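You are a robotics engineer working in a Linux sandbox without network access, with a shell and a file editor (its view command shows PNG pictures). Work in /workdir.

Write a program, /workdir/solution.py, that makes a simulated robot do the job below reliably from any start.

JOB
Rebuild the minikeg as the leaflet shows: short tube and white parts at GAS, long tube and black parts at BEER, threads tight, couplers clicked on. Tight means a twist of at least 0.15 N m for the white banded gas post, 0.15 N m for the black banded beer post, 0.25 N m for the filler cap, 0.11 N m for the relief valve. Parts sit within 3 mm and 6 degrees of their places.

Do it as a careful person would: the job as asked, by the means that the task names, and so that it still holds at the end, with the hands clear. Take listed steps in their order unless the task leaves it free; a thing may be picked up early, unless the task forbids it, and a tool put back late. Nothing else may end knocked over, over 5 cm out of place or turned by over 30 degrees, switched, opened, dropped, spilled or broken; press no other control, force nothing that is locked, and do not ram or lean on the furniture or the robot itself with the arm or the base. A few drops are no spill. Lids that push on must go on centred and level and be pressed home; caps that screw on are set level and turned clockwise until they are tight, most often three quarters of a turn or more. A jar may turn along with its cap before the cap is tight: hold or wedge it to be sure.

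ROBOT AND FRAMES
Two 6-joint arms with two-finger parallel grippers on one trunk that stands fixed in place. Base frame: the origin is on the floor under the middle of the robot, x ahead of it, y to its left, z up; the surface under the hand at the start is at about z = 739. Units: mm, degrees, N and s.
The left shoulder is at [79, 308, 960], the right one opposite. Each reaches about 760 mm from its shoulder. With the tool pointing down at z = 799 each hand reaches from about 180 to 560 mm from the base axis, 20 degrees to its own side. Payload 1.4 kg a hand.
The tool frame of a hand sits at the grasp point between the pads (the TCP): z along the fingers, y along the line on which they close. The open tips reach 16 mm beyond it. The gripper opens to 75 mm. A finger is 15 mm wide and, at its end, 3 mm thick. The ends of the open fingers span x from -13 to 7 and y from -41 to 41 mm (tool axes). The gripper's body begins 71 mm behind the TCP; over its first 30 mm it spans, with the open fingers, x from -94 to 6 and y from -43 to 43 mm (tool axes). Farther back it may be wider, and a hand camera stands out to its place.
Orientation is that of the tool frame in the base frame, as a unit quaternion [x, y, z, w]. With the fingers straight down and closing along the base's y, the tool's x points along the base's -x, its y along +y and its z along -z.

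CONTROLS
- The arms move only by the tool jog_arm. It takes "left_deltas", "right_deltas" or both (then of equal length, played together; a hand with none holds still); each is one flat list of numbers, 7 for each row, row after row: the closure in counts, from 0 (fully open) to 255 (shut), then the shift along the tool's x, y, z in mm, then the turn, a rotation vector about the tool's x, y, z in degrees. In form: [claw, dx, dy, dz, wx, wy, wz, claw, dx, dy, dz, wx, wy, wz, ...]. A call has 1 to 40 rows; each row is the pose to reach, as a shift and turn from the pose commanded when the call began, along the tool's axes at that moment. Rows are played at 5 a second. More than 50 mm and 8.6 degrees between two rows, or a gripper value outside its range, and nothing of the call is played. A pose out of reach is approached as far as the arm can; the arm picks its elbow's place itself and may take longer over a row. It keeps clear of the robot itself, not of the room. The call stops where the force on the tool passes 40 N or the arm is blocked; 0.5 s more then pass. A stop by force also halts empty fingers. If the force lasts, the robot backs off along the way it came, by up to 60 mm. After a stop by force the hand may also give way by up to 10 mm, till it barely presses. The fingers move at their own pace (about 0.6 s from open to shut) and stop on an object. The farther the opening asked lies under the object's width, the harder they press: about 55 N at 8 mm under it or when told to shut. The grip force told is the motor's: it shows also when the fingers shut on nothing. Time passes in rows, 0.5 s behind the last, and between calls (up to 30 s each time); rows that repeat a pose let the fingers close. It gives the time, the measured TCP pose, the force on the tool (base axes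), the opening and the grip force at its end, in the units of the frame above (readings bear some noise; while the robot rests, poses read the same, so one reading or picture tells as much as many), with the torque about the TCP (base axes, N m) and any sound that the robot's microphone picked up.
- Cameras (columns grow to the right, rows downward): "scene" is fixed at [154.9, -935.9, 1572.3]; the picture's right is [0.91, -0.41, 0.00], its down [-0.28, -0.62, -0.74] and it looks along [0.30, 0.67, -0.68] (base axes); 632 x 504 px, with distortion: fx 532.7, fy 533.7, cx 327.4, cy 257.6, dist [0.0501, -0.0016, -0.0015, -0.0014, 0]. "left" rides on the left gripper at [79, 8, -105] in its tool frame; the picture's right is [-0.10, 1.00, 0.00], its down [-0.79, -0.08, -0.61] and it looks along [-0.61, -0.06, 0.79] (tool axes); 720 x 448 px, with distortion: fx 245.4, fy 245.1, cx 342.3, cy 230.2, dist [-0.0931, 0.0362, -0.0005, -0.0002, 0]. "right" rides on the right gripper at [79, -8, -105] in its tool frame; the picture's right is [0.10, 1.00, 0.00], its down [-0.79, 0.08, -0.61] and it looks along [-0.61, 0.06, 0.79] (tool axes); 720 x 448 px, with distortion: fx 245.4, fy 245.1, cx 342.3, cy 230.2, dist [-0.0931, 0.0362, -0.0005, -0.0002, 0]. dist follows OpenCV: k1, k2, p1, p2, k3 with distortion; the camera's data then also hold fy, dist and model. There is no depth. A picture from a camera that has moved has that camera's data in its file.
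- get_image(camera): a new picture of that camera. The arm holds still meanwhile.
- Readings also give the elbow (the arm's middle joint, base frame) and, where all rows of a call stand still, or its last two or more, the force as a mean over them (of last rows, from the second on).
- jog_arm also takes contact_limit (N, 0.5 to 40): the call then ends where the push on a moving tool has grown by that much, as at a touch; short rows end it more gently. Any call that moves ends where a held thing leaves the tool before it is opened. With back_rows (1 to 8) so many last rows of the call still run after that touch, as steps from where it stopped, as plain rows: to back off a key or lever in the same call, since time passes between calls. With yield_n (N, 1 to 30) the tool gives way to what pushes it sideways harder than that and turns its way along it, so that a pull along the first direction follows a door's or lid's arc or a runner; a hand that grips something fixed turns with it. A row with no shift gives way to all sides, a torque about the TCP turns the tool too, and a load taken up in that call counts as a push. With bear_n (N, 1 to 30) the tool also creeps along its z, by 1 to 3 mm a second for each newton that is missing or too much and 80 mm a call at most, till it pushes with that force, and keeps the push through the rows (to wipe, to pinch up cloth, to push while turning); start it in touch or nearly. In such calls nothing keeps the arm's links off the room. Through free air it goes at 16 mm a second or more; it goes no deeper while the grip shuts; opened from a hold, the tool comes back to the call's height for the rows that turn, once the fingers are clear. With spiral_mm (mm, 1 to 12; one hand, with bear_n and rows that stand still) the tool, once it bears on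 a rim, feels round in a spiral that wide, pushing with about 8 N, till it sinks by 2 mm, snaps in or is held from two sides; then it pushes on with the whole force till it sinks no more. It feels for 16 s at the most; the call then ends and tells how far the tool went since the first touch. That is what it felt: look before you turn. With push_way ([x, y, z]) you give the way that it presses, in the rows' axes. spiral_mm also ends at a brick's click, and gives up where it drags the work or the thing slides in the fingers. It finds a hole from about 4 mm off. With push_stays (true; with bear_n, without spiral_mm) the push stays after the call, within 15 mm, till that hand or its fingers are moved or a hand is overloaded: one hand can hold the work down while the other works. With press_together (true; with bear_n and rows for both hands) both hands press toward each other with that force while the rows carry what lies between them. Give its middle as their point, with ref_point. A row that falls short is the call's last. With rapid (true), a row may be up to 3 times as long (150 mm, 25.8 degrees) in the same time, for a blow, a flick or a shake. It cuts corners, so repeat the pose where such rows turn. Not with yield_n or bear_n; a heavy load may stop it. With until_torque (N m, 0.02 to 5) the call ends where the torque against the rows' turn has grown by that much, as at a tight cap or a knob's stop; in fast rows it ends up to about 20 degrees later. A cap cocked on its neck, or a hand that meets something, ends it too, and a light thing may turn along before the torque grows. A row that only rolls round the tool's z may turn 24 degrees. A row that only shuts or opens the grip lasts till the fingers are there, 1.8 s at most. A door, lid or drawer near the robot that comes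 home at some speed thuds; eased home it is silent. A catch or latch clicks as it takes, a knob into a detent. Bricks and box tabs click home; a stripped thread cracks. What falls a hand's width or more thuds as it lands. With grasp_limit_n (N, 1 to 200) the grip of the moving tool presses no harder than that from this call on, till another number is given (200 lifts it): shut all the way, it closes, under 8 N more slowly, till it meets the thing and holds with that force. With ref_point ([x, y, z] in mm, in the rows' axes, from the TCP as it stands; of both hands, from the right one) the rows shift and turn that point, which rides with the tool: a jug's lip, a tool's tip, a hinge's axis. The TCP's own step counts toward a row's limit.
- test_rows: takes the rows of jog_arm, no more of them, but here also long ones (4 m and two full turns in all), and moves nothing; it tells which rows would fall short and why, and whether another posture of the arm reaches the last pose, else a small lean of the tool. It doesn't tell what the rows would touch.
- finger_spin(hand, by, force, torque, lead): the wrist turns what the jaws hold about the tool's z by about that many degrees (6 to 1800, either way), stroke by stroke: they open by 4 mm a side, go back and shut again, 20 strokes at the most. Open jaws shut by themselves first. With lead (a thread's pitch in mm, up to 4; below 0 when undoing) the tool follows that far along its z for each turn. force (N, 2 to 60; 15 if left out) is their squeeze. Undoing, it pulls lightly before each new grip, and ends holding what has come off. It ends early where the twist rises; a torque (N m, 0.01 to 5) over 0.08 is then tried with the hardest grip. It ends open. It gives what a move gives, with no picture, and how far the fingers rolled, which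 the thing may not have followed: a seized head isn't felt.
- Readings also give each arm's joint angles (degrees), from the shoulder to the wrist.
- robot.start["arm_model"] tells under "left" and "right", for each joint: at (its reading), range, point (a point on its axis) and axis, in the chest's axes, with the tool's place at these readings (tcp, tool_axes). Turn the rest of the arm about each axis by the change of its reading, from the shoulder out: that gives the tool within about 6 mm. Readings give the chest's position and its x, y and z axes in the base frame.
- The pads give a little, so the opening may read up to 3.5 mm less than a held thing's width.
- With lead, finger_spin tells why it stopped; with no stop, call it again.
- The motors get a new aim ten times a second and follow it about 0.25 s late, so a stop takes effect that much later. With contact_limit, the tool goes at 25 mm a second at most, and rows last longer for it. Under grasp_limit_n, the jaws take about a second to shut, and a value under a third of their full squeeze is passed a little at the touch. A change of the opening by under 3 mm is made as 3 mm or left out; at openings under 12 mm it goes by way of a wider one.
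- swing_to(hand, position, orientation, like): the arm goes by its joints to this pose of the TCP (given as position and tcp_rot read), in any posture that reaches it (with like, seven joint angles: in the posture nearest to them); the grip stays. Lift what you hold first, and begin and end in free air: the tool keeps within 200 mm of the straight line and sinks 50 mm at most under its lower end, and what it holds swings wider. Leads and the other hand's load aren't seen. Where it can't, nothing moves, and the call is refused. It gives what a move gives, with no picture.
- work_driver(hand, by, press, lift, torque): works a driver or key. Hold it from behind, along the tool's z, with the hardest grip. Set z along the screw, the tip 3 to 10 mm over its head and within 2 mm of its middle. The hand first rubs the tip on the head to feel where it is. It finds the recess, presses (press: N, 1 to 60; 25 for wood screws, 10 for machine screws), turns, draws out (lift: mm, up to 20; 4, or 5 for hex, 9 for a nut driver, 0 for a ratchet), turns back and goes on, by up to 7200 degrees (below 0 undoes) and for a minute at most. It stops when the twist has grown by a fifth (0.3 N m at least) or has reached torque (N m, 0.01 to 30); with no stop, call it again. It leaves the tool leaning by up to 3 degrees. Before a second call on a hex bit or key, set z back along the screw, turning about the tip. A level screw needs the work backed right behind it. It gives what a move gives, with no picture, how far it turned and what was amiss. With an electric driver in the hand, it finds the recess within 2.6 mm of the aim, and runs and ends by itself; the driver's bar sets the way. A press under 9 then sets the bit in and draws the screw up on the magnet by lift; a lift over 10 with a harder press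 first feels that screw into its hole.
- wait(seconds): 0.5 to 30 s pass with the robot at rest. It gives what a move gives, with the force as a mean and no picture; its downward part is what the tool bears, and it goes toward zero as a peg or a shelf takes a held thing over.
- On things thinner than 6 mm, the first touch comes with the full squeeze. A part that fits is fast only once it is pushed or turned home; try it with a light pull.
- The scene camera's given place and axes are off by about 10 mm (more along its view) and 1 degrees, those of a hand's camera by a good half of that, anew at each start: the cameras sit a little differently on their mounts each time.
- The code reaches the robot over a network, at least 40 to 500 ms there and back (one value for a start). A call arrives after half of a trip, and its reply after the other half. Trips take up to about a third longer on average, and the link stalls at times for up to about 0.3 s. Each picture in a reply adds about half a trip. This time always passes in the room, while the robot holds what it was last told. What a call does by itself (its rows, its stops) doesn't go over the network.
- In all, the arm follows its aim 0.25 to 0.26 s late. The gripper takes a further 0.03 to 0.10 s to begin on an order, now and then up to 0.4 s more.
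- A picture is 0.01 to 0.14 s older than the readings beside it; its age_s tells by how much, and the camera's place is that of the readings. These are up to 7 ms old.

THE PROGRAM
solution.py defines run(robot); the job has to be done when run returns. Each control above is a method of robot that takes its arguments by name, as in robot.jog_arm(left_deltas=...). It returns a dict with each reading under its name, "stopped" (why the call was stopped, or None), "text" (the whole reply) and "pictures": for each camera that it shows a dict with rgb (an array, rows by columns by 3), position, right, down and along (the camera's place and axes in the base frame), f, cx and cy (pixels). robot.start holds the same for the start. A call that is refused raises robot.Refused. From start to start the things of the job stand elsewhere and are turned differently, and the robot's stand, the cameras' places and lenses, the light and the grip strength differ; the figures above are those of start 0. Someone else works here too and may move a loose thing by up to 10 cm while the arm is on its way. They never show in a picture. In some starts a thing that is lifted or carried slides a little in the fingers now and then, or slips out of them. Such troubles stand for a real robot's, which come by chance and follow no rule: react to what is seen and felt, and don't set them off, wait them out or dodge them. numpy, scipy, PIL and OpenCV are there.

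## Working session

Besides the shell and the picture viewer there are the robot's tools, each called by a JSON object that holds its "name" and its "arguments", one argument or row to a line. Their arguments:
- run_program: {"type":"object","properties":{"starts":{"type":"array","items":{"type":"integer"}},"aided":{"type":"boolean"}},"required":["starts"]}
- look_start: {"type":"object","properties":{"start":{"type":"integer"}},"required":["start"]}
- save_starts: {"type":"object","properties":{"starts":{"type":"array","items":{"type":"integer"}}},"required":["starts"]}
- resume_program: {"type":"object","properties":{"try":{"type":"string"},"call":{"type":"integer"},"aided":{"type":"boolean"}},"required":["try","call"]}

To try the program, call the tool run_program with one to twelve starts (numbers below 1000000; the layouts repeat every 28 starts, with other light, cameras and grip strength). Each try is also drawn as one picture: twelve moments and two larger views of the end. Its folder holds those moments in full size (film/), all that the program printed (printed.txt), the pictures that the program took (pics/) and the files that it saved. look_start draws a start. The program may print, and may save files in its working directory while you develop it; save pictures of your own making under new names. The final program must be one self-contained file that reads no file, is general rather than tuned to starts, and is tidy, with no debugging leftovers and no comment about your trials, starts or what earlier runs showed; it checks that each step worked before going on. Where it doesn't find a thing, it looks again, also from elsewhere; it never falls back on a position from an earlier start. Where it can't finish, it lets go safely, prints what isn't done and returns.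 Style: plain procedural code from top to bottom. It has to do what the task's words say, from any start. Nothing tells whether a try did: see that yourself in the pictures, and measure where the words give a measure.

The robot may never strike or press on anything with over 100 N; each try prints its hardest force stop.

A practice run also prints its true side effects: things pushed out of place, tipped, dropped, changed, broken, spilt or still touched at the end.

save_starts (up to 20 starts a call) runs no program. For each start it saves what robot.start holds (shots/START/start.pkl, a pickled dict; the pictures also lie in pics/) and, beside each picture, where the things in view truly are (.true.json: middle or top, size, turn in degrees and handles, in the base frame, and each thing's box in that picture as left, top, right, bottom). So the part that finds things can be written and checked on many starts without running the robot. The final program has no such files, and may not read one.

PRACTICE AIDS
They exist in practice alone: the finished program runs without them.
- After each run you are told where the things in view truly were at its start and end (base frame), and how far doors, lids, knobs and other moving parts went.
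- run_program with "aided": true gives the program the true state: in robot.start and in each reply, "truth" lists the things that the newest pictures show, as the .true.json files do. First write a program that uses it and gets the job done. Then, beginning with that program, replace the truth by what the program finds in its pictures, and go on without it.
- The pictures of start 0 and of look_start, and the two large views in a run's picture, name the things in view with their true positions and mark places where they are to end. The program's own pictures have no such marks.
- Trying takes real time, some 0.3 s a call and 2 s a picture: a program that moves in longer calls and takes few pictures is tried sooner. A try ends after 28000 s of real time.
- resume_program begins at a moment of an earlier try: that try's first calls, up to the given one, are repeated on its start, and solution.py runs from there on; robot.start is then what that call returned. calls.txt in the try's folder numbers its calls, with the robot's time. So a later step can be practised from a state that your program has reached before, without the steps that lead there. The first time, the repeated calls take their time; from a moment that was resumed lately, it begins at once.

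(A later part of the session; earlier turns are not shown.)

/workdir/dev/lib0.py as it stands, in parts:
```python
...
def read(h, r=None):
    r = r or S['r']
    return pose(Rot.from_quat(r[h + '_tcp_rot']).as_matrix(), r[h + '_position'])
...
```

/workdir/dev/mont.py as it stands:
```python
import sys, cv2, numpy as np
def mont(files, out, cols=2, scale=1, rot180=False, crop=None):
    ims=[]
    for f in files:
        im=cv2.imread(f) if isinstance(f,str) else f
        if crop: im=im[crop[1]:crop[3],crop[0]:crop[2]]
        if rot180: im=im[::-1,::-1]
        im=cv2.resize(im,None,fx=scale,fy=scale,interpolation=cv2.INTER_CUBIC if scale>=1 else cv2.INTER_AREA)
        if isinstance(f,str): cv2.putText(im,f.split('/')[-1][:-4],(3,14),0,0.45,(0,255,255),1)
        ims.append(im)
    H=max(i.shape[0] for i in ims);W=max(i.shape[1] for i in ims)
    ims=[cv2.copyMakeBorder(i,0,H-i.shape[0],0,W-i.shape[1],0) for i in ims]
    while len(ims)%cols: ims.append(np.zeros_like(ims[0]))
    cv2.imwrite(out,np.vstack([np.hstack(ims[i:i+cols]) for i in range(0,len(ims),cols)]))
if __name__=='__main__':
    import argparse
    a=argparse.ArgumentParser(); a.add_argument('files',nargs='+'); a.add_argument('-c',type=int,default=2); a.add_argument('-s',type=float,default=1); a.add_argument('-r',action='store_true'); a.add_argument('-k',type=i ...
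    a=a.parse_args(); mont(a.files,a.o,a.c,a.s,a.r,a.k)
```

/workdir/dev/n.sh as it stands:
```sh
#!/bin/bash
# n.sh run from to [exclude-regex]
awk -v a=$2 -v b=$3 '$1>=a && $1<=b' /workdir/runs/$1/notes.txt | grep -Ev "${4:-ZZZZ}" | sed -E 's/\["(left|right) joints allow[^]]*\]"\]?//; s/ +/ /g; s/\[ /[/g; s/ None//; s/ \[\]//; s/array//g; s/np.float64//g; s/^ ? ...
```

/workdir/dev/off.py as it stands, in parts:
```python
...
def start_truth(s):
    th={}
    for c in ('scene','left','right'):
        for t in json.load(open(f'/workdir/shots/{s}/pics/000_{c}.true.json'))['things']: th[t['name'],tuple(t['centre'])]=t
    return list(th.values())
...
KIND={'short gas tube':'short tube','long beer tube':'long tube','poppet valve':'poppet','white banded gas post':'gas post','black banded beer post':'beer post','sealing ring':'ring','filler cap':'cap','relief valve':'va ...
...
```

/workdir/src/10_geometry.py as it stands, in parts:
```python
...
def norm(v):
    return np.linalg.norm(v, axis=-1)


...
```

```bash
cd /workdir && cat dev/off.py dev/cl.py dev/vf.py; grep -n "TROUBLE\|CHECKPOINT" runs/035_start9/notes.txt | cut -c1-110 | head -30; grep -n "PLAN gas poppet" runs/035_start9/notes.txt | head
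```

```text
import glob,pickle,sys,time,json,os
sys.path.insert(0,'/workdir/dev')
for _f in sorted(glob.glob('/workdir/src/*.py')): exec(compile(open(_f).read(),_f,'exec'))
from mont import mont
np.set_printoptions(precision=2,suppress=True,linewidth=170)
def overlay(view,sets,centre=None,half=60,scale=4,gamma=1):
    im=view['rgb'][...,::-1]
    im=(255*(np.clip(im,0,255)/255)**gamma).astype(np.uint8)
    if centre is None: u0=v0=0
    else:
        c=pixels(view,centre); u0,v0=int(np.clip(c[0],0,im.shape[1]))-half,int(np.clip(c[1],0,im.shape[0]))-half
        im=cv2.copyMakeBorder(im,half,half,half,half,0)[v0+half:v0+3*half,u0+half:u0+3*half]
    im=cv2.resize(im,None,fx=scale,fy=scale,interpolation=cv2.INTER_CUBIC)
    for P,col in zip(sets,[(0,255,0),(0,0,255),(255,255,0),(255,0,255)]*9):
        for u,v in np.clip((pixels(view,P)-[u0,v0]+.5)*scale-.5,-99,9999): cv2.circle(im,(int(round(u)),int(round(v))),0 if scale<2 else 1,col,-1)
    return im[::-1,::-1].copy() if view['name']!='scene' else im
def start_truth(s):
    th={}
    for c in ('scene','left','right'):
        for t in json.load(open(f'/workdir/shots/{s}/pics/000_{c}.true.json'))['things']: th[t['name'],tuple(t['centre'])]=t
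    return list(th.values())
def load_run(d, ck='end'):
    d=d if os.path.isdir(d) else '/workdir/runs/'+d
    L=pickle.load(open(d+'/log.pkl','rb'))
    n,st=pickle.load(open(d+'/ck_%s.pkl'%ck,'rb'))
    for k,v in st.items():
        if k in globals():
            g=globals()[k]; g.clear(); (g.update if isinstance(g,dict) else g.extend)(v)
    robot_link['readings']=[c['r'] for c in L['calls'] if c['n']<=n and 'clock' in c['r']][-1]
    L['dir']=d
    fs=sorted(glob.glob(d+'/pics/*.png'),key=lambda f:int(os.path.basename(f).split('_')[0]))
    for v,f in zip(L['views'][::-1],fs[::-1]): v['file']=f; assert v['name'] in f
    return L
def get_view(L,v,replace=True):
    if isinstance(v,int): v=[x for x in L['views'] if x['n']==v][0]
    f=v['file']
    v=dict(v,rgb=cv2.imread(f)[...,::-1].copy())
    v['brightness']=float(np.median(v['rgb'][::8,::8]))
    if not replace: errors.update(v['errors']); keg.update(v['keg'])
    place_view(v)
    if keg['pose'] is not None: v['cylinders']=keg_cylinders(keg['pose'])
    return v
def run_truth(L):
    th={}
    for c in L['calls']:
        for t in c['r'].get('truth') or []: th[t['name'],tuple(t['centre'])]=t
    return list(th.values())
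def truth_frame(th):
    k=[t for t in th if t['name']=='minikeg'][0]
    return keg['pose']@inverse(pose(rz(k['yaw']),np.array(k['centre'])+[0,0,LID_HEIGHT-75]))
KIND={'short gas tube':'short tube','long beer tube':'long tube','poppet valve':'poppet','white banded gas post':'gas post','black banded beer post':'beer post','sealing ring':'ring','filler cap':'cap','relief valve':'valve','gas coupler':'gas coupler','beer coupler':'beer coupler'}
def truth_pose(t,F,yaw=None):
    R=rz(t['yaw'] if yaw is None else yaw)@ry(t['tilt'])
    return F@pose(R,t['centre'])@shift(-Z*length_of(KIND[t['name']])/2)
def note(*a): pass
def outline_pts(v,kind,T):
    P=apply(T,part_outline(kind)(apply(inverse(T),v['camera'][:3,3]))[:,:3]); return P[visible(v,P)]
def zoom(v,c,mm=30,px=320,sets=(),up=Z,gamma=1):
    """virtual camera looking at c"""
    e=v['camera'][:3,3]; f=unit(c-e); r=unit(np.cross(f,up)); d=np.cross(f,r)
    g=np.linspace(-mm,mm,px); P=c+g[None,:,None]*r+g[:,None,None]*d
    im=sample(v['rgb'],pixels(v,P),cv2.INTER_CUBIC)[...,::-1]
    im=(255*(np.clip(im,0,255)/255)**gamma).astype(np.uint8).copy()
    for Q,col in zip(sets,[(0,255,0),(0,0,255),(255,255,0),(255,0,255)]*9):
        w=np.asarray(Q).reshape(-1,3)-e; w=w*(norm(c-e)/(w@f))[:,None]
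        for a,b in np.clip((np.c_[w@r,w@d]+mm)/(2*mm)*(px-1),-9,9999): cv2.circle(im,(int(round(a)),int(round(b))),1 if px/mm>7 else 0,col,-1)
    cv2.putText(im,str(v.get('n','')),(2,12),0,.45,(0,255,255),1)
    return im
# cl.py run from to hand : calls with tool pose relative to first (tool axes y; base xyz)
exec(open('/workdir/dev/off.py').read())
L=load_run(sys.argv[1]); a,b=int(sys.argv[2]),int(sys.argv[3]); h=sys.argv[4]; T0=None
for c,d in zip(L['calls'],L['calls'][1:]):
    r=c['r']
    if a<=c['n']<=b and 'clock' in r and c['name']!='get_image':
        q=read_joints(h,r); T=tool_at(h,q)@shift(Z*12); T0=T if T0 is None else T0
        print(c['n'],'%.1f'%r['clock'],' '.join('%s=%s'%(k[:5],v) for k,v in c['kw'].items()),(T-T0)[:3,3].round(1),'y %.1f'%((T-T0)[:3,3]@T0[:3,1]),'lead',(d['aim'][h]-q).round(1),'w',r[h+'_gripper_width'],r[h+'_grip_force'],'F',r[h+'_force'],r['stopped'] or '',r.get('heard') or '')
# show logged fits: vf.py run mm n n n
exec(open('/workdir/dev/off.py').read())
L=load_run(sys.argv[1]); mm=float(sys.argv[2]); ims=[]
for n in map(int,sys.argv[3:]):
    fs=[f for f in L['fits'] if f['n']==n]; f=max(fs,key=lambda f:f['fit']['match']); k=f['kind']; T=f['fit']['pose']
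    for m,cam in f['views']:
        v=dict(get_view(L,m,False),camera=cam)
        ims.append(zoom(v,middle_of(k,T),mm,400,[outline_pts(v,k,T)[::2]],gamma=.8))
        print(m,[(t['centre'],t['yaw'],t['tilt']) for t in v['truth'] or [] if KIND.get(t['name'])==k],middle_of(k,T),f['fit']['match'])
mont(ims,'tmp/a.png',4)
7:  64  103.9 CHECKPOINT survey
31: 102  199.2 CHECKPOINT in short tube
32: 102  199.2 CHECKPOINT short tube
55: 132  267.6 CHECKPOINT in long tube
56: 132  267.6 CHECKPOINT long tube
87: 182  375.3 TROUBLE the gas poppet hasn't stayed in its place
150: 354  776.1 TROUBLE the gas poppet hasn't stayed in its place
178: 482 1047.5 TROUBLE the gas poppet isn't to be seen
206: 590 1310.0 TROUBLE the gas poppet isn't to be seen
234: 707 1570.0 TROUBLE the gas poppet isn't to be seen
262: 829 1855.9 TROUBLE the gas poppet isn't to be seen
263: 834 1894.1 CHECKPOINT end
57: 132  267.6 PLAN gas poppet ('left', array([30,  0]), np.float64(6.0)) ('left', array([30,  0]), np.float64(6.0))
115: 302  627.5 PLAN gas poppet ('left', array([30,  0]), np.float64(6.3)) ('left', array([30,  0]), np.float64(6.3))
```

View /workdir/start0/pics/000_scene.png

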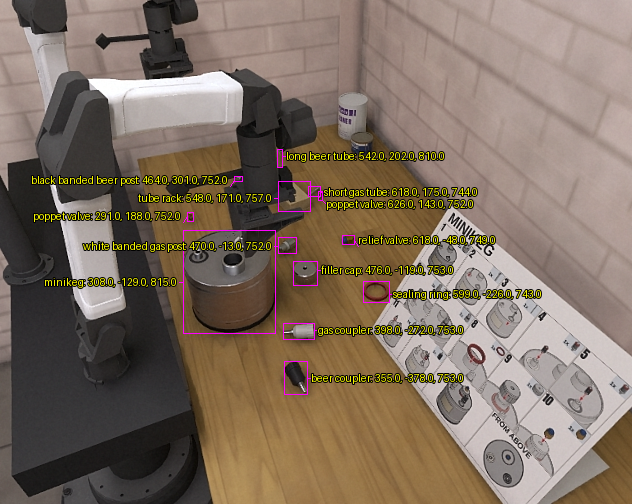

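```bash
cd /workdir && dev/n.sh 035_start9 133 182 "anchor"; python3 dev/cl.py 035_start9 150 172 left | cut -c1-190; echo; dev/n.sh 035_start2 125 215 "anchor|pick fit|held fit" | head -60
```

```text
136 pick fit gas poppet 45.74 [-2.22 -0.01 -0.12 -0.07 0.18 0. ]
139 pick fit gas poppet 41.73 [-0.36 0.72 -0.06 0.25 0.12 -0. ]
144 at grasp [-3.74 0.05 -1.25 0.54 -0.61 -0.22] width 9.70
151 held fit 42.41 [0.74 0.56 -0.42 -0.04 0.4 -0.08]
151 versus poppet end [-48.09 -29.57 33.67] tilt 0/1 err [-0.91 -0.46 0.17]
156 held fit 36.92 [1.73 0.02 -0.56 -0.11 -0.5 -0.06]
156 versus poppet end [-46.84 -25.85 18.42] tilt 0/1 err [-0.31 1.16 -0.08]
160 lower 9 tip [-0.13 -0.34 10.13] axis [0.87 0.73] F [2.7, -2.6, 2.4] w 9.70
162 held fit 34.78 [-0.17 -0.04 0.42 0.07 -0.87 0.06]
162 versus poppet end [-48.95 -28.58 10.46] tilt 2/1 err [-0.36 0.92 -1.05]
163 lower 9 tip [-0.1 -0.57 12.53] axis [0.39 0.47] F [-5.8, 7.0, -2.6] w 9.70
168 inspect poppet -16/9.2 -18/9.6
172 inspect poppet -23/11.1 -26/18.7
176 inspect poppet -20/9.7 -27/15.4
180 inspect poppet -8/9.6 -7/21.2
182 TROUBLE the gas poppet hasn't stayed in its place
152 321.1 left_=5 [0. 0. 0.] y 0.0 lead [-0.2 -0.7  0.7 -0.4  0.2 -0.3] w 9.7 33.9 F [3.3, -4.0, 2.1]  
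153 322.4 left_=2 [-2.3  1.1 -0.6] y -1.4 lead [-0.1 -0.8  0.5 -0.1  0.4 -0.2] w 9.7 33.4 F [1.5, -0.7, -0.7]  
154 323.7 left_=2 [-2.1 -0.1  1.7] y -1.9 lead [-0.1 -0.8  0.4 -0.4  0.3 -0.1] w 9.7 34.4 F [2.6, -3.6, -0.3]  
157 326.7 left_=2 [-1.  -1.   3.3] y -1.4 lead [-0.1 -0.7  0.3 -0.5 -0.3 -0.1] w 9.7 34.3 F [3.7, -4.9, 0.7]  
158 328.0 left_=2 [ 0.2 -2.2  3.4] y -0.9 lead [ 0.  -0.5 -0.  -0.  -0.2 -0.1] w 9.7 34.2 F [5.5, -6.8, 1.1]  
159 329.2 left_=2 [-0.2 -1.8  3.2] y -1.0 lead [ 0.  -0.3 -0.1  0.3 -0.3 -0. ] w 9.7 33.4 F [4.7, -4.2, 1.4]  
160 331.3 left_=6 [ 0.3 -1.2 -7.1] y -0.4 lead [ 0.1  0.3  0.6 -0.4  0.   0.1] w 9.7 34.2 F [2.7, -2.6, 2.4]  
163 334.4 left_=3 [ 0.3 -1.  -5.5] y -0.3 lead [-0.1  1.4 -1.3  1.1 -0.3  0.3] w 9.7 34.3 F [-5.8, 7.0, -2.6]  
164 335.5 left_=1 grasp=2 [ 0.8 -2.  -3.1] y -0.3 lead [-0.   0.4  0.4 -0.2 -0.3  0.3] w 9.7 34.2 F [-6.7, 8.5, -3.1]  
165 337.6 left_=1 [ 1.8 -1.7 -2.6] y 0.7 lead [-0.2  0.5  0.3 -0.1 -0.3  0.4] w 24.6 0.1 F [0.2, -0.8, 0.0]  
166 339.9 left_=7 [ 2.7 -2.5 45.3] y 1.5 lead [ 0.1  0.9 -0.6  0.7  0.1  0.1] w 24.6 0.1 F [-5.9, 6.8, -2.9]  
169 345.2 left_=14 rapid=True [-126.3  489.1  186.8] y 137.6 lead [-0.1 -0.1  0.6  0.1 -0.7 -0.6] w 24.6 0.1 F [2.5, -1.0, 2.9]  
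170 348.2 right=6 rapid=True [-126.3  489.1  186.8] y 137.6 lead [-0.1 -0.1  0.6  0.1 -0.7 -0.6] w 24.6 0.1 F [2.5, -0.2, 3.0]  

126 lower 7 tip [0.24 1.17 6.53] axis [0.02 -0.46] F [3.9, -3.8, 2.4] w 12.50
128 versus long tube end [48.87 -28.14 7.01] tilt 0/0 err [0.96 0.63 1.01]
129 lower -101 tip [1.23 1.18 -100.39] axis [-0.25 -0.31] F [1.0, -0.8, 1.9] w 12.20
134 inspect long tube 8/-114.3 -37/15.3
134 versus long tube end [48.63 -28.42 -114.31] tilt 1/0 err [0.49 0.46 -0.32]
134 CHECKPOINT in long tube
134 CHECKPOINT long tube
134 PLAN gas poppet ('right', ([40, 0]), (7.5)) ('right', ([40, 0]), (7.5))
143 at grasp [3.3 0.21 0.2 -0.1 0.37 -0.23] width 9.50
150 versus poppet end [-47.89 -26.94 29.69] tilt 1/2 err [-0.49 0.28 0.19]
154 versus poppet end [-47.86 -27.83 19.62] tilt 1/0 err [-0.17 0.69 0.12]
155 lower 9 tip [0.23 0.74 9.59] axis [-0.23 0.35] F [0.9, -1.3, 2.5] w 9.50
157 versus poppet end [-48.02 -27.73 9.76] tilt 1/0 err [-0.33 0.81 0.26]
158 lower 9 tip [0.49 0.14 9.48] axis [0.03 0.02] F [-1.7, 0.2, -0.6] w 9.50
163 inspect poppet 91/9.0 91/9.0
163 versus poppet end [-46.98 -27.31 8.97] tilt 1/0 err [-0.17 0.28 -0.53]
163 CHECKPOINT in gas poppet
163 CHECKPOINT gas poppet
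163 PLAN beer poppet ('right', ([15, 0]), (5.3)) ('right', ([15, 0]), (5.3))
172 at grasp [0.53 0.93 -0.31 -0.06 0.04 -0.13] width 9.50
179 versus poppet end [47.11 -27.41 26.87] tilt 1/1 err [0.08 0.44 0.37]
185 versus poppet end [47.71 -27.78 18.65] tilt 1/2 err [-0.44 0.06 0.15]
190 lower 9 tip [0.78 -0.11 8.75] axis [0.39 0.08] F [5.7, 1.4, 2.7] w 9.50
192 versus poppet end [49.05 -28.55 9.44] tilt 1/2 err [0.01 0.22 -0.06]
193 lower 9 tip [0.64 -0.13 11.53] axis [-0.14 0.25] F [-8.2, -1.4, -2.8] w 9.50
198 inspect poppet 101/9.3 101/9.2
198 versus poppet end [47.64 -27.88 9.27] tilt 1/0 err [-0.51 0.02 -0.23]
198 CHECKPOINT in beer poppet
198 CHECKPOINT beer poppet
198 PLAN gas post (None, np.int64(0), inf) ('left', ([-74., 2., 3., -0., -1., -0.]), (8.1))
208 at grasp [-0.38 0. -0.86 -0.07 -0.09 0.2 ] width 24.80
215 PLAN gas post ('right', ([-42, 12]), (8.1)) ('right', ([-42, 12]), (8.1))
```

```bash
cd /workdir && grep -h "TROUBLE" runs/03[345]_*/notes.txt | sed -E 's/^ *[0-9]+ +[0-9.]+ //' | sort | uniq -c | sort -rn | cut -c1-140; grep "slipped\|isn't where" runs/0*/notes.txt | cut -c1-130; ls runs/035_start9; cat runs/035_start0/printed.txt | head -20
```

```text
      7 TROUBLE the fingers missed the beer poppet
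      7 TROUBLE stopped on the way: out of reach
      6 TROUBLE the gas post isn't where it was
      6 TROUBLE the fingers missed the long tube
      6 TROUBLE the beer poppet isn't to be seen
      5 TROUBLE the fingers missed the short tube
      4 TROUBLE the long tube isn't to be seen
      4 TROUBLE the gas poppet isn't to be seen
      3 TROUBLE the gas poppet hasn't stayed in its place
      2 TROUBLE no free way for the right arm
      1 TROUBLE the valve slipped out
      1 TROUBLE the valve isn't where it was
      1 TROUBLE the valve isn't to be seen
      1 TROUBLE the short tube doesn't go into its place
      1 TROUBLE the poppet doesn't go into its place
      1 TROUBLE the long tube hasn't stayed in its place
      1 TROUBLE the left arm finds no place to look from
      1 TROUBLE the gas poppet sits too high
      1 TROUBLE the fingers missed the valve
      1 TROUBLE the fingers missed the gas poppet
      1 TROUBLE the cap isn't where it was
      1 TROUBLE the beer post isn't where it was
      1 TROUBLE the beer post can't be brought to its place in this grip
      1 TROUBLE the beer poppet isn't where it was
      1 TROUBLE stopped on the way: stopped in row 6 (left hand): the held thing left the tool; the commanded pose is now the measured one
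      1 TROUBLE stopped on the way: stopped in row 6 (left hand): the force on the tool passed its limit at 40 N (the readings are from afte
      1 TROUBLE stopped on the way: stopped in row 5 (left hand): the arm was blocked (forearm on something outside); the commanded pose is 
      1 TROUBLE stopped on the way: stopped in row 4 (left hand): the held thing left the tool; the commanded pose is now the measured one
      1 TROUBLE stopped on the way: stopped in row 3 (left hand): the arm was blocked; the commanded pose is now the measured one
      1 TROUBLE stopped on the way: stopped in row 3 (left hand): the arm was blocked (forearm on something outside); the commanded pose is 
      1 TROUBLE stopped on the way: stopped in row 2 (left hand): the arm was blocked; the commanded pose is now the measured one
      1 TROUBLE out of reach for the left arm
      1 TROUBLE no way to take the long tube
      1 TROUBLE no way to take the beer post
      1 TROUBLE no free way for the left arm
runs/033_start3/notes.txt: 327  611.7 TROUBLE the beer post isn't where it was
runs/033_start8/notes.txt: 290  555.8 TROUBLE the gas post isn't where it was
runs/033_start8/notes.txt: 334  636.8 TROUBLE the gas post isn't where it was
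runs/033_start8/notes.txt: 378  723.4 TROUBLE the gas post isn't where it was
runs/033_start8/notes.txt: 422  808.9 TROUBLE the gas post isn't where it was
runs/033_start8/notes.txt: 466  895.4 TROUBLE the gas post isn't where it was
runs/033_start8/notes.txt: 510  982.3 TROUBLE the gas post isn't where it was
runs/034_start11/notes.txt: 589 1305.6 TROUBLE the valve isn't where it was
runs/034_start6/notes.txt: 682 1668.1 TROUBLE the valve slipped out
runs/035_start1/notes.txt: 203  403.8 TROUBLE the beer poppet isn't where it was
runs/035_start2/notes.txt: 529  948.9 TROUBLE the cap isn't where it was
calls.txt
ck_end.pkl
ck_in long tube.pkl
ck_in short tube.pkl
ck_long tube.pkl
ck_short tube.pkl
ck_survey.pkl
film
film.png
log.pkl
notes.txt
pics
printed.txt
solution.py
Setback: the fingers missed the short tube
Setback: the fingers missed the short tube
Setback: the fingers missed the short tube
Setback: the fingers missed the short tube
Setback: the fingers missed the short tube
Setback: the short tube doesn't go into its place
Giving up: the short tube doesn't go into its place
Not done: short tube, long tube, gas poppet, beer poppet, gas post, beer post, ring, cap, valve, gas coupler, beer coupler
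cpu 307 real 1327 calls 393 MB 315
```

```bash
cd /workdir && grep -B4 -A6 "left the tool\|slipped out" runs/03[345]*/notes.txt | grep -v anchor | sed -E 's/runs\///; s/\/notes.txt//; s/ +/ /g' | cut -c1-150
```

```text
034_start6- 353 852.0 PLAN beer post ('left', array([-48, 0]), np.float64(5.7)) ('left', array([-48, 0]), np.float64(5.7))
034_start6- 356 856.3 pick fit beer post 52.39 [-0.53 3.8 -1.35 -0. 10.17 -1.59]
034_start6- 359 863.6 pick fit beer post 43.63 [-1.27 0.85 0.56 0. 0.2 -1.05]
034_start6- 365 875.8 at grasp [ 1.44 0.19 0.15 0.11 -0.27 -0.18] width 24.10
034_start6: 367 881.0 TROUBLE stopped on the way: stopped in row 4 (left hand): the held thing left the tool; the commanded pose is now the measured o
034_start6- 405 953.2 platform 0.36 575 [-5.9 0. -1.49 0. 0. -0.21]
034_start6- 405 953.2 box [150. 210. 1.] 0.76
034_start6- 405 953.2 box [25. 70. 9.] 0.56
034_start6- 405 953.2 box [30. 60. 18.] 0.43
034_start6- 405 953.2 survey 16 ['beer post'] [[ 412. 384. 747.]
034_start6- [ 440. 570. 789.]
--
034_start6- 671 1640.6 PLAN valve (None, np.int64(0), inf) ('left', array([-20., -2., 2., 0., 6., -0.]), np.float64(7.0))
034_start6- 674 1649.6 pick fit valve 111.28 [ 2.34 -3.08 -0.64 0. 0.16 0.71]
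034_start6- 677 1656.5 pick fit valve 116.42 [ 0.54 0.33 -3.85 0. 0.24 0.28]
034_start6- 681 1665.7 at grasp [-0.44 -0.59 -0.38 -0.3 0.01 -0.19] width 29.00
034_start6: 682 1668.1 TROUBLE the valve slipped out
034_start6- 720 1740.7 platform 0.44 545 [-9.14 0. -1.25 0. 0. 0.08]
034_start6- 720 1740.7 box [150. 210. 1.] 0.46
034_start6- 720 1740.7 box [25. 70. 9.] 0.43
034_start6- 720 1740.7 box [30. 60. 18.] 0.51
034_start6- 720 1740.7 survey 16 [] []
034_start6- 720 1740.7 PLAN valve ('right', array([-48, 0]), np.float64(10.1)) ('right', array([-48, 0]), np.float64(10.1))
--
035_start2- 297 532.3 PLAN beer post (None, np.int64(0), inf) ('left', array([-52., 3., -1., -2., -1., -1.]), 50)
035_start2- 301 547.5 pick fit beer post 44.03 [-1.69 -0.43 -0.33 -0. 0.08 -0.45]
035_start2- 304 552.7 pick fit beer post 50.59 [-1.14 -0.06 -0.31 0. 0.23 -0.45]
035_start2- 309 559.9 at grasp [ 0.11 -0.13 0.3 -0.98 -0.1 0.17] width 24.50
035_start2: 311 564.5 TROUBLE stopped on the way: stopped in row 6 (left hand): the held thing left the tool; the commanded pose is now the measured o
035_start2- 349 617.1 box [150. 210. 1.] 0.61
035_start2- 349 617.1 box [25. 70. 9.] 0.54
035_start2- 349 617.1 box [30. 60. 18.] 0.51
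035_start2- 349 617.1 survey 16 [] []
035_start2- 349 617.1 PLAN beer post (None, np.int64(0), inf) ('left', array([-49., -3., -0., -0., 0., 1.]), np.float64(6.4))
035_start2- 353 642.6 pick fit beer post 47.38 [-2.36 0.18 -0.01 -0. 1.04 -1.07]
```

```bash
cd /workdir && ls shots | tr '\n' ' '; cat > tmp/lay.py <<'E'
exec(open('/workdir/dev/off.py').read())
for s in range(28):
    th=start_truth(s); o=[]
    P=[t for t in th if t['name'] in KIND]
    for t in P:
        k=KIND[t['name']]
        if k in('short tube','long tube','poppet') and t['tilt']>20: o.append('%s@%d,%d,%d t%d'%(k[:5],*t['centre'],t['tilt']))
        if k in ('cap','ring') and t['tilt']>5: o.append('%s t%d'%(k,t['tilt']))
    for a,b in itertools.combinations(P,2):
        d=norm((np.array(a['centre'])-b['centre'])[:2])
        if d<42: o.append('[%s/%s %.0f]'%(KIND[a['name']],KIND[b['name']],d))
    print(s,len(P),*o)
E
python3 tmp/lay.py; dev/n.sh 035_start1 60 260 "anchor|versus|held fit|box|lower" | head -50
```

```text
0 1 10 11 12 13 14 15 16 17 18 19 2 20 21 22 23 24 25 26 27 28 29 3 4 5 6 7 8 9 0 11 short@618,175,744 t87 [short tube/poppet 33]
1 11 poppe@254,35,745 t90 [poppet/ring 4]
2 10
3 11 [short tube/poppet 36]
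4 11 [poppet/poppet 33]
5 11
6 11
7 11
8 11
9 11
10 11
11 11 [short tube/poppet 31]
12 11
13 10
14 11
15 11
16 11
17 11
18 11
19 10
20 11
21 11
22 10
23 11
24 11
25 11
26 11
27 10
60 platform 0.51 726 [-5.85 0. -0.93 0. 0. 0.58]
60 room 0.50 190.00 590.00
60 survey 27 [[637. 326. 754.]
61 survey 27 [[259. 329. 754.]
61 CHECKPOINT survey
61 MAP cap 1 ring 1 beer co 1 valve 2 gas cou 2 gas pos 4 beer po 1 short t 1 gas pop 2 long tu 2 beer po 2
61 PLAN short tube ('left', ([40, 0]), (6.3)) ('left', ([40, 0]), (6.3))
64 pick fit short tube 44.67 [0.4 -0.97 -0.62 0.08 0.05 -0. ]
67 pick fit short tube 45.02 [-0.47 -0.09 -0.76 -0.1 -0.01 0. ]
71 at grasp [-1.66 -0.18 -0.18 0.17 -0.52 0.19] width 11.80
110 felt tip [0.78 -0.23 7.67] axis [-0.26 -0.19] F [2.4, -4.1, 1.3] w 11.80
118 inspect short tube 13/-36.2 -38/16.4
118 CHECKPOINT in short tube
118 CHECKPOINT short tube
118 PLAN long tube ('left', ([40, 0]), (6.4)) ('left', ([40, 0]), (6.4))
122 pick fit long tube 60.37 [0.66 -0.37 -0.4 -0.02 -0.08 -0. ]
125 pick fit long tube 67.62 [0.86 -0.36 -0.45 -0.01 -0.12 -0. ]
127 at grasp [1.72 -0.04 0.85 0.06 0.19 0.57] width 12.20
155 inspect long tube 20/-114.3 -44/14.6
155 CHECKPOINT in long tube
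155 CHECKPOINT long tube
155 PLAN gas poppet ('right', ([0, 0]), (4.5)) ('right', ([0, 0]), (4.5))
159 pick fit gas poppet 45.64 [1.62 -1.38 -0.2 -0.07 -0.03 -0. ]
162 pick fit gas poppet 51.04 [0.41 0.51 -0.08 0.05 0.07 -0. ]
166 at grasp [0.43 0.01 -0.34 -0.43 -0.02 0.04] width 9.90
196 inspect poppet 65/9.0 70/8.6
196 CHECKPOINT in gas poppet
196 CHECKPOINT gas poppet
196 PLAN beer poppet ('left', ([-42, 0]), (28.8)) ('right', ([111., 5., 0., -2., 1., -0.]), (7.7))
200 pick fit beer poppet 12.20 [11.02 1.77 0.01 -0. 0.24 12.8 ]
203 pick fit beer poppet 3.64 [2.17 0.15 -0.03 0. 0.32 1.13]
203 TROUBLE the beer poppet isn't where it was
242 survey 16 [[243. 31. 755.]]
243 survey 16 [[243. 31. 755.]]
243 PLAN beer poppet ('right', ([30, 0]), (7.3)) ('right', ([30, 0]), (7.3))
246 pick fit beer poppet 14.87 [2.59 3.36 0.12 -0.09 0.1 -0. ]
249 pick fit beer poppet 13.26 [-0.01 -1.35 -0.18 -0.15 -0.24 0. ]
251 at grasp [2.77 0.92 -0.44 0.31 0.37 0.23] width 0.00
254 TROUBLE the fingers missed the beer poppet
```

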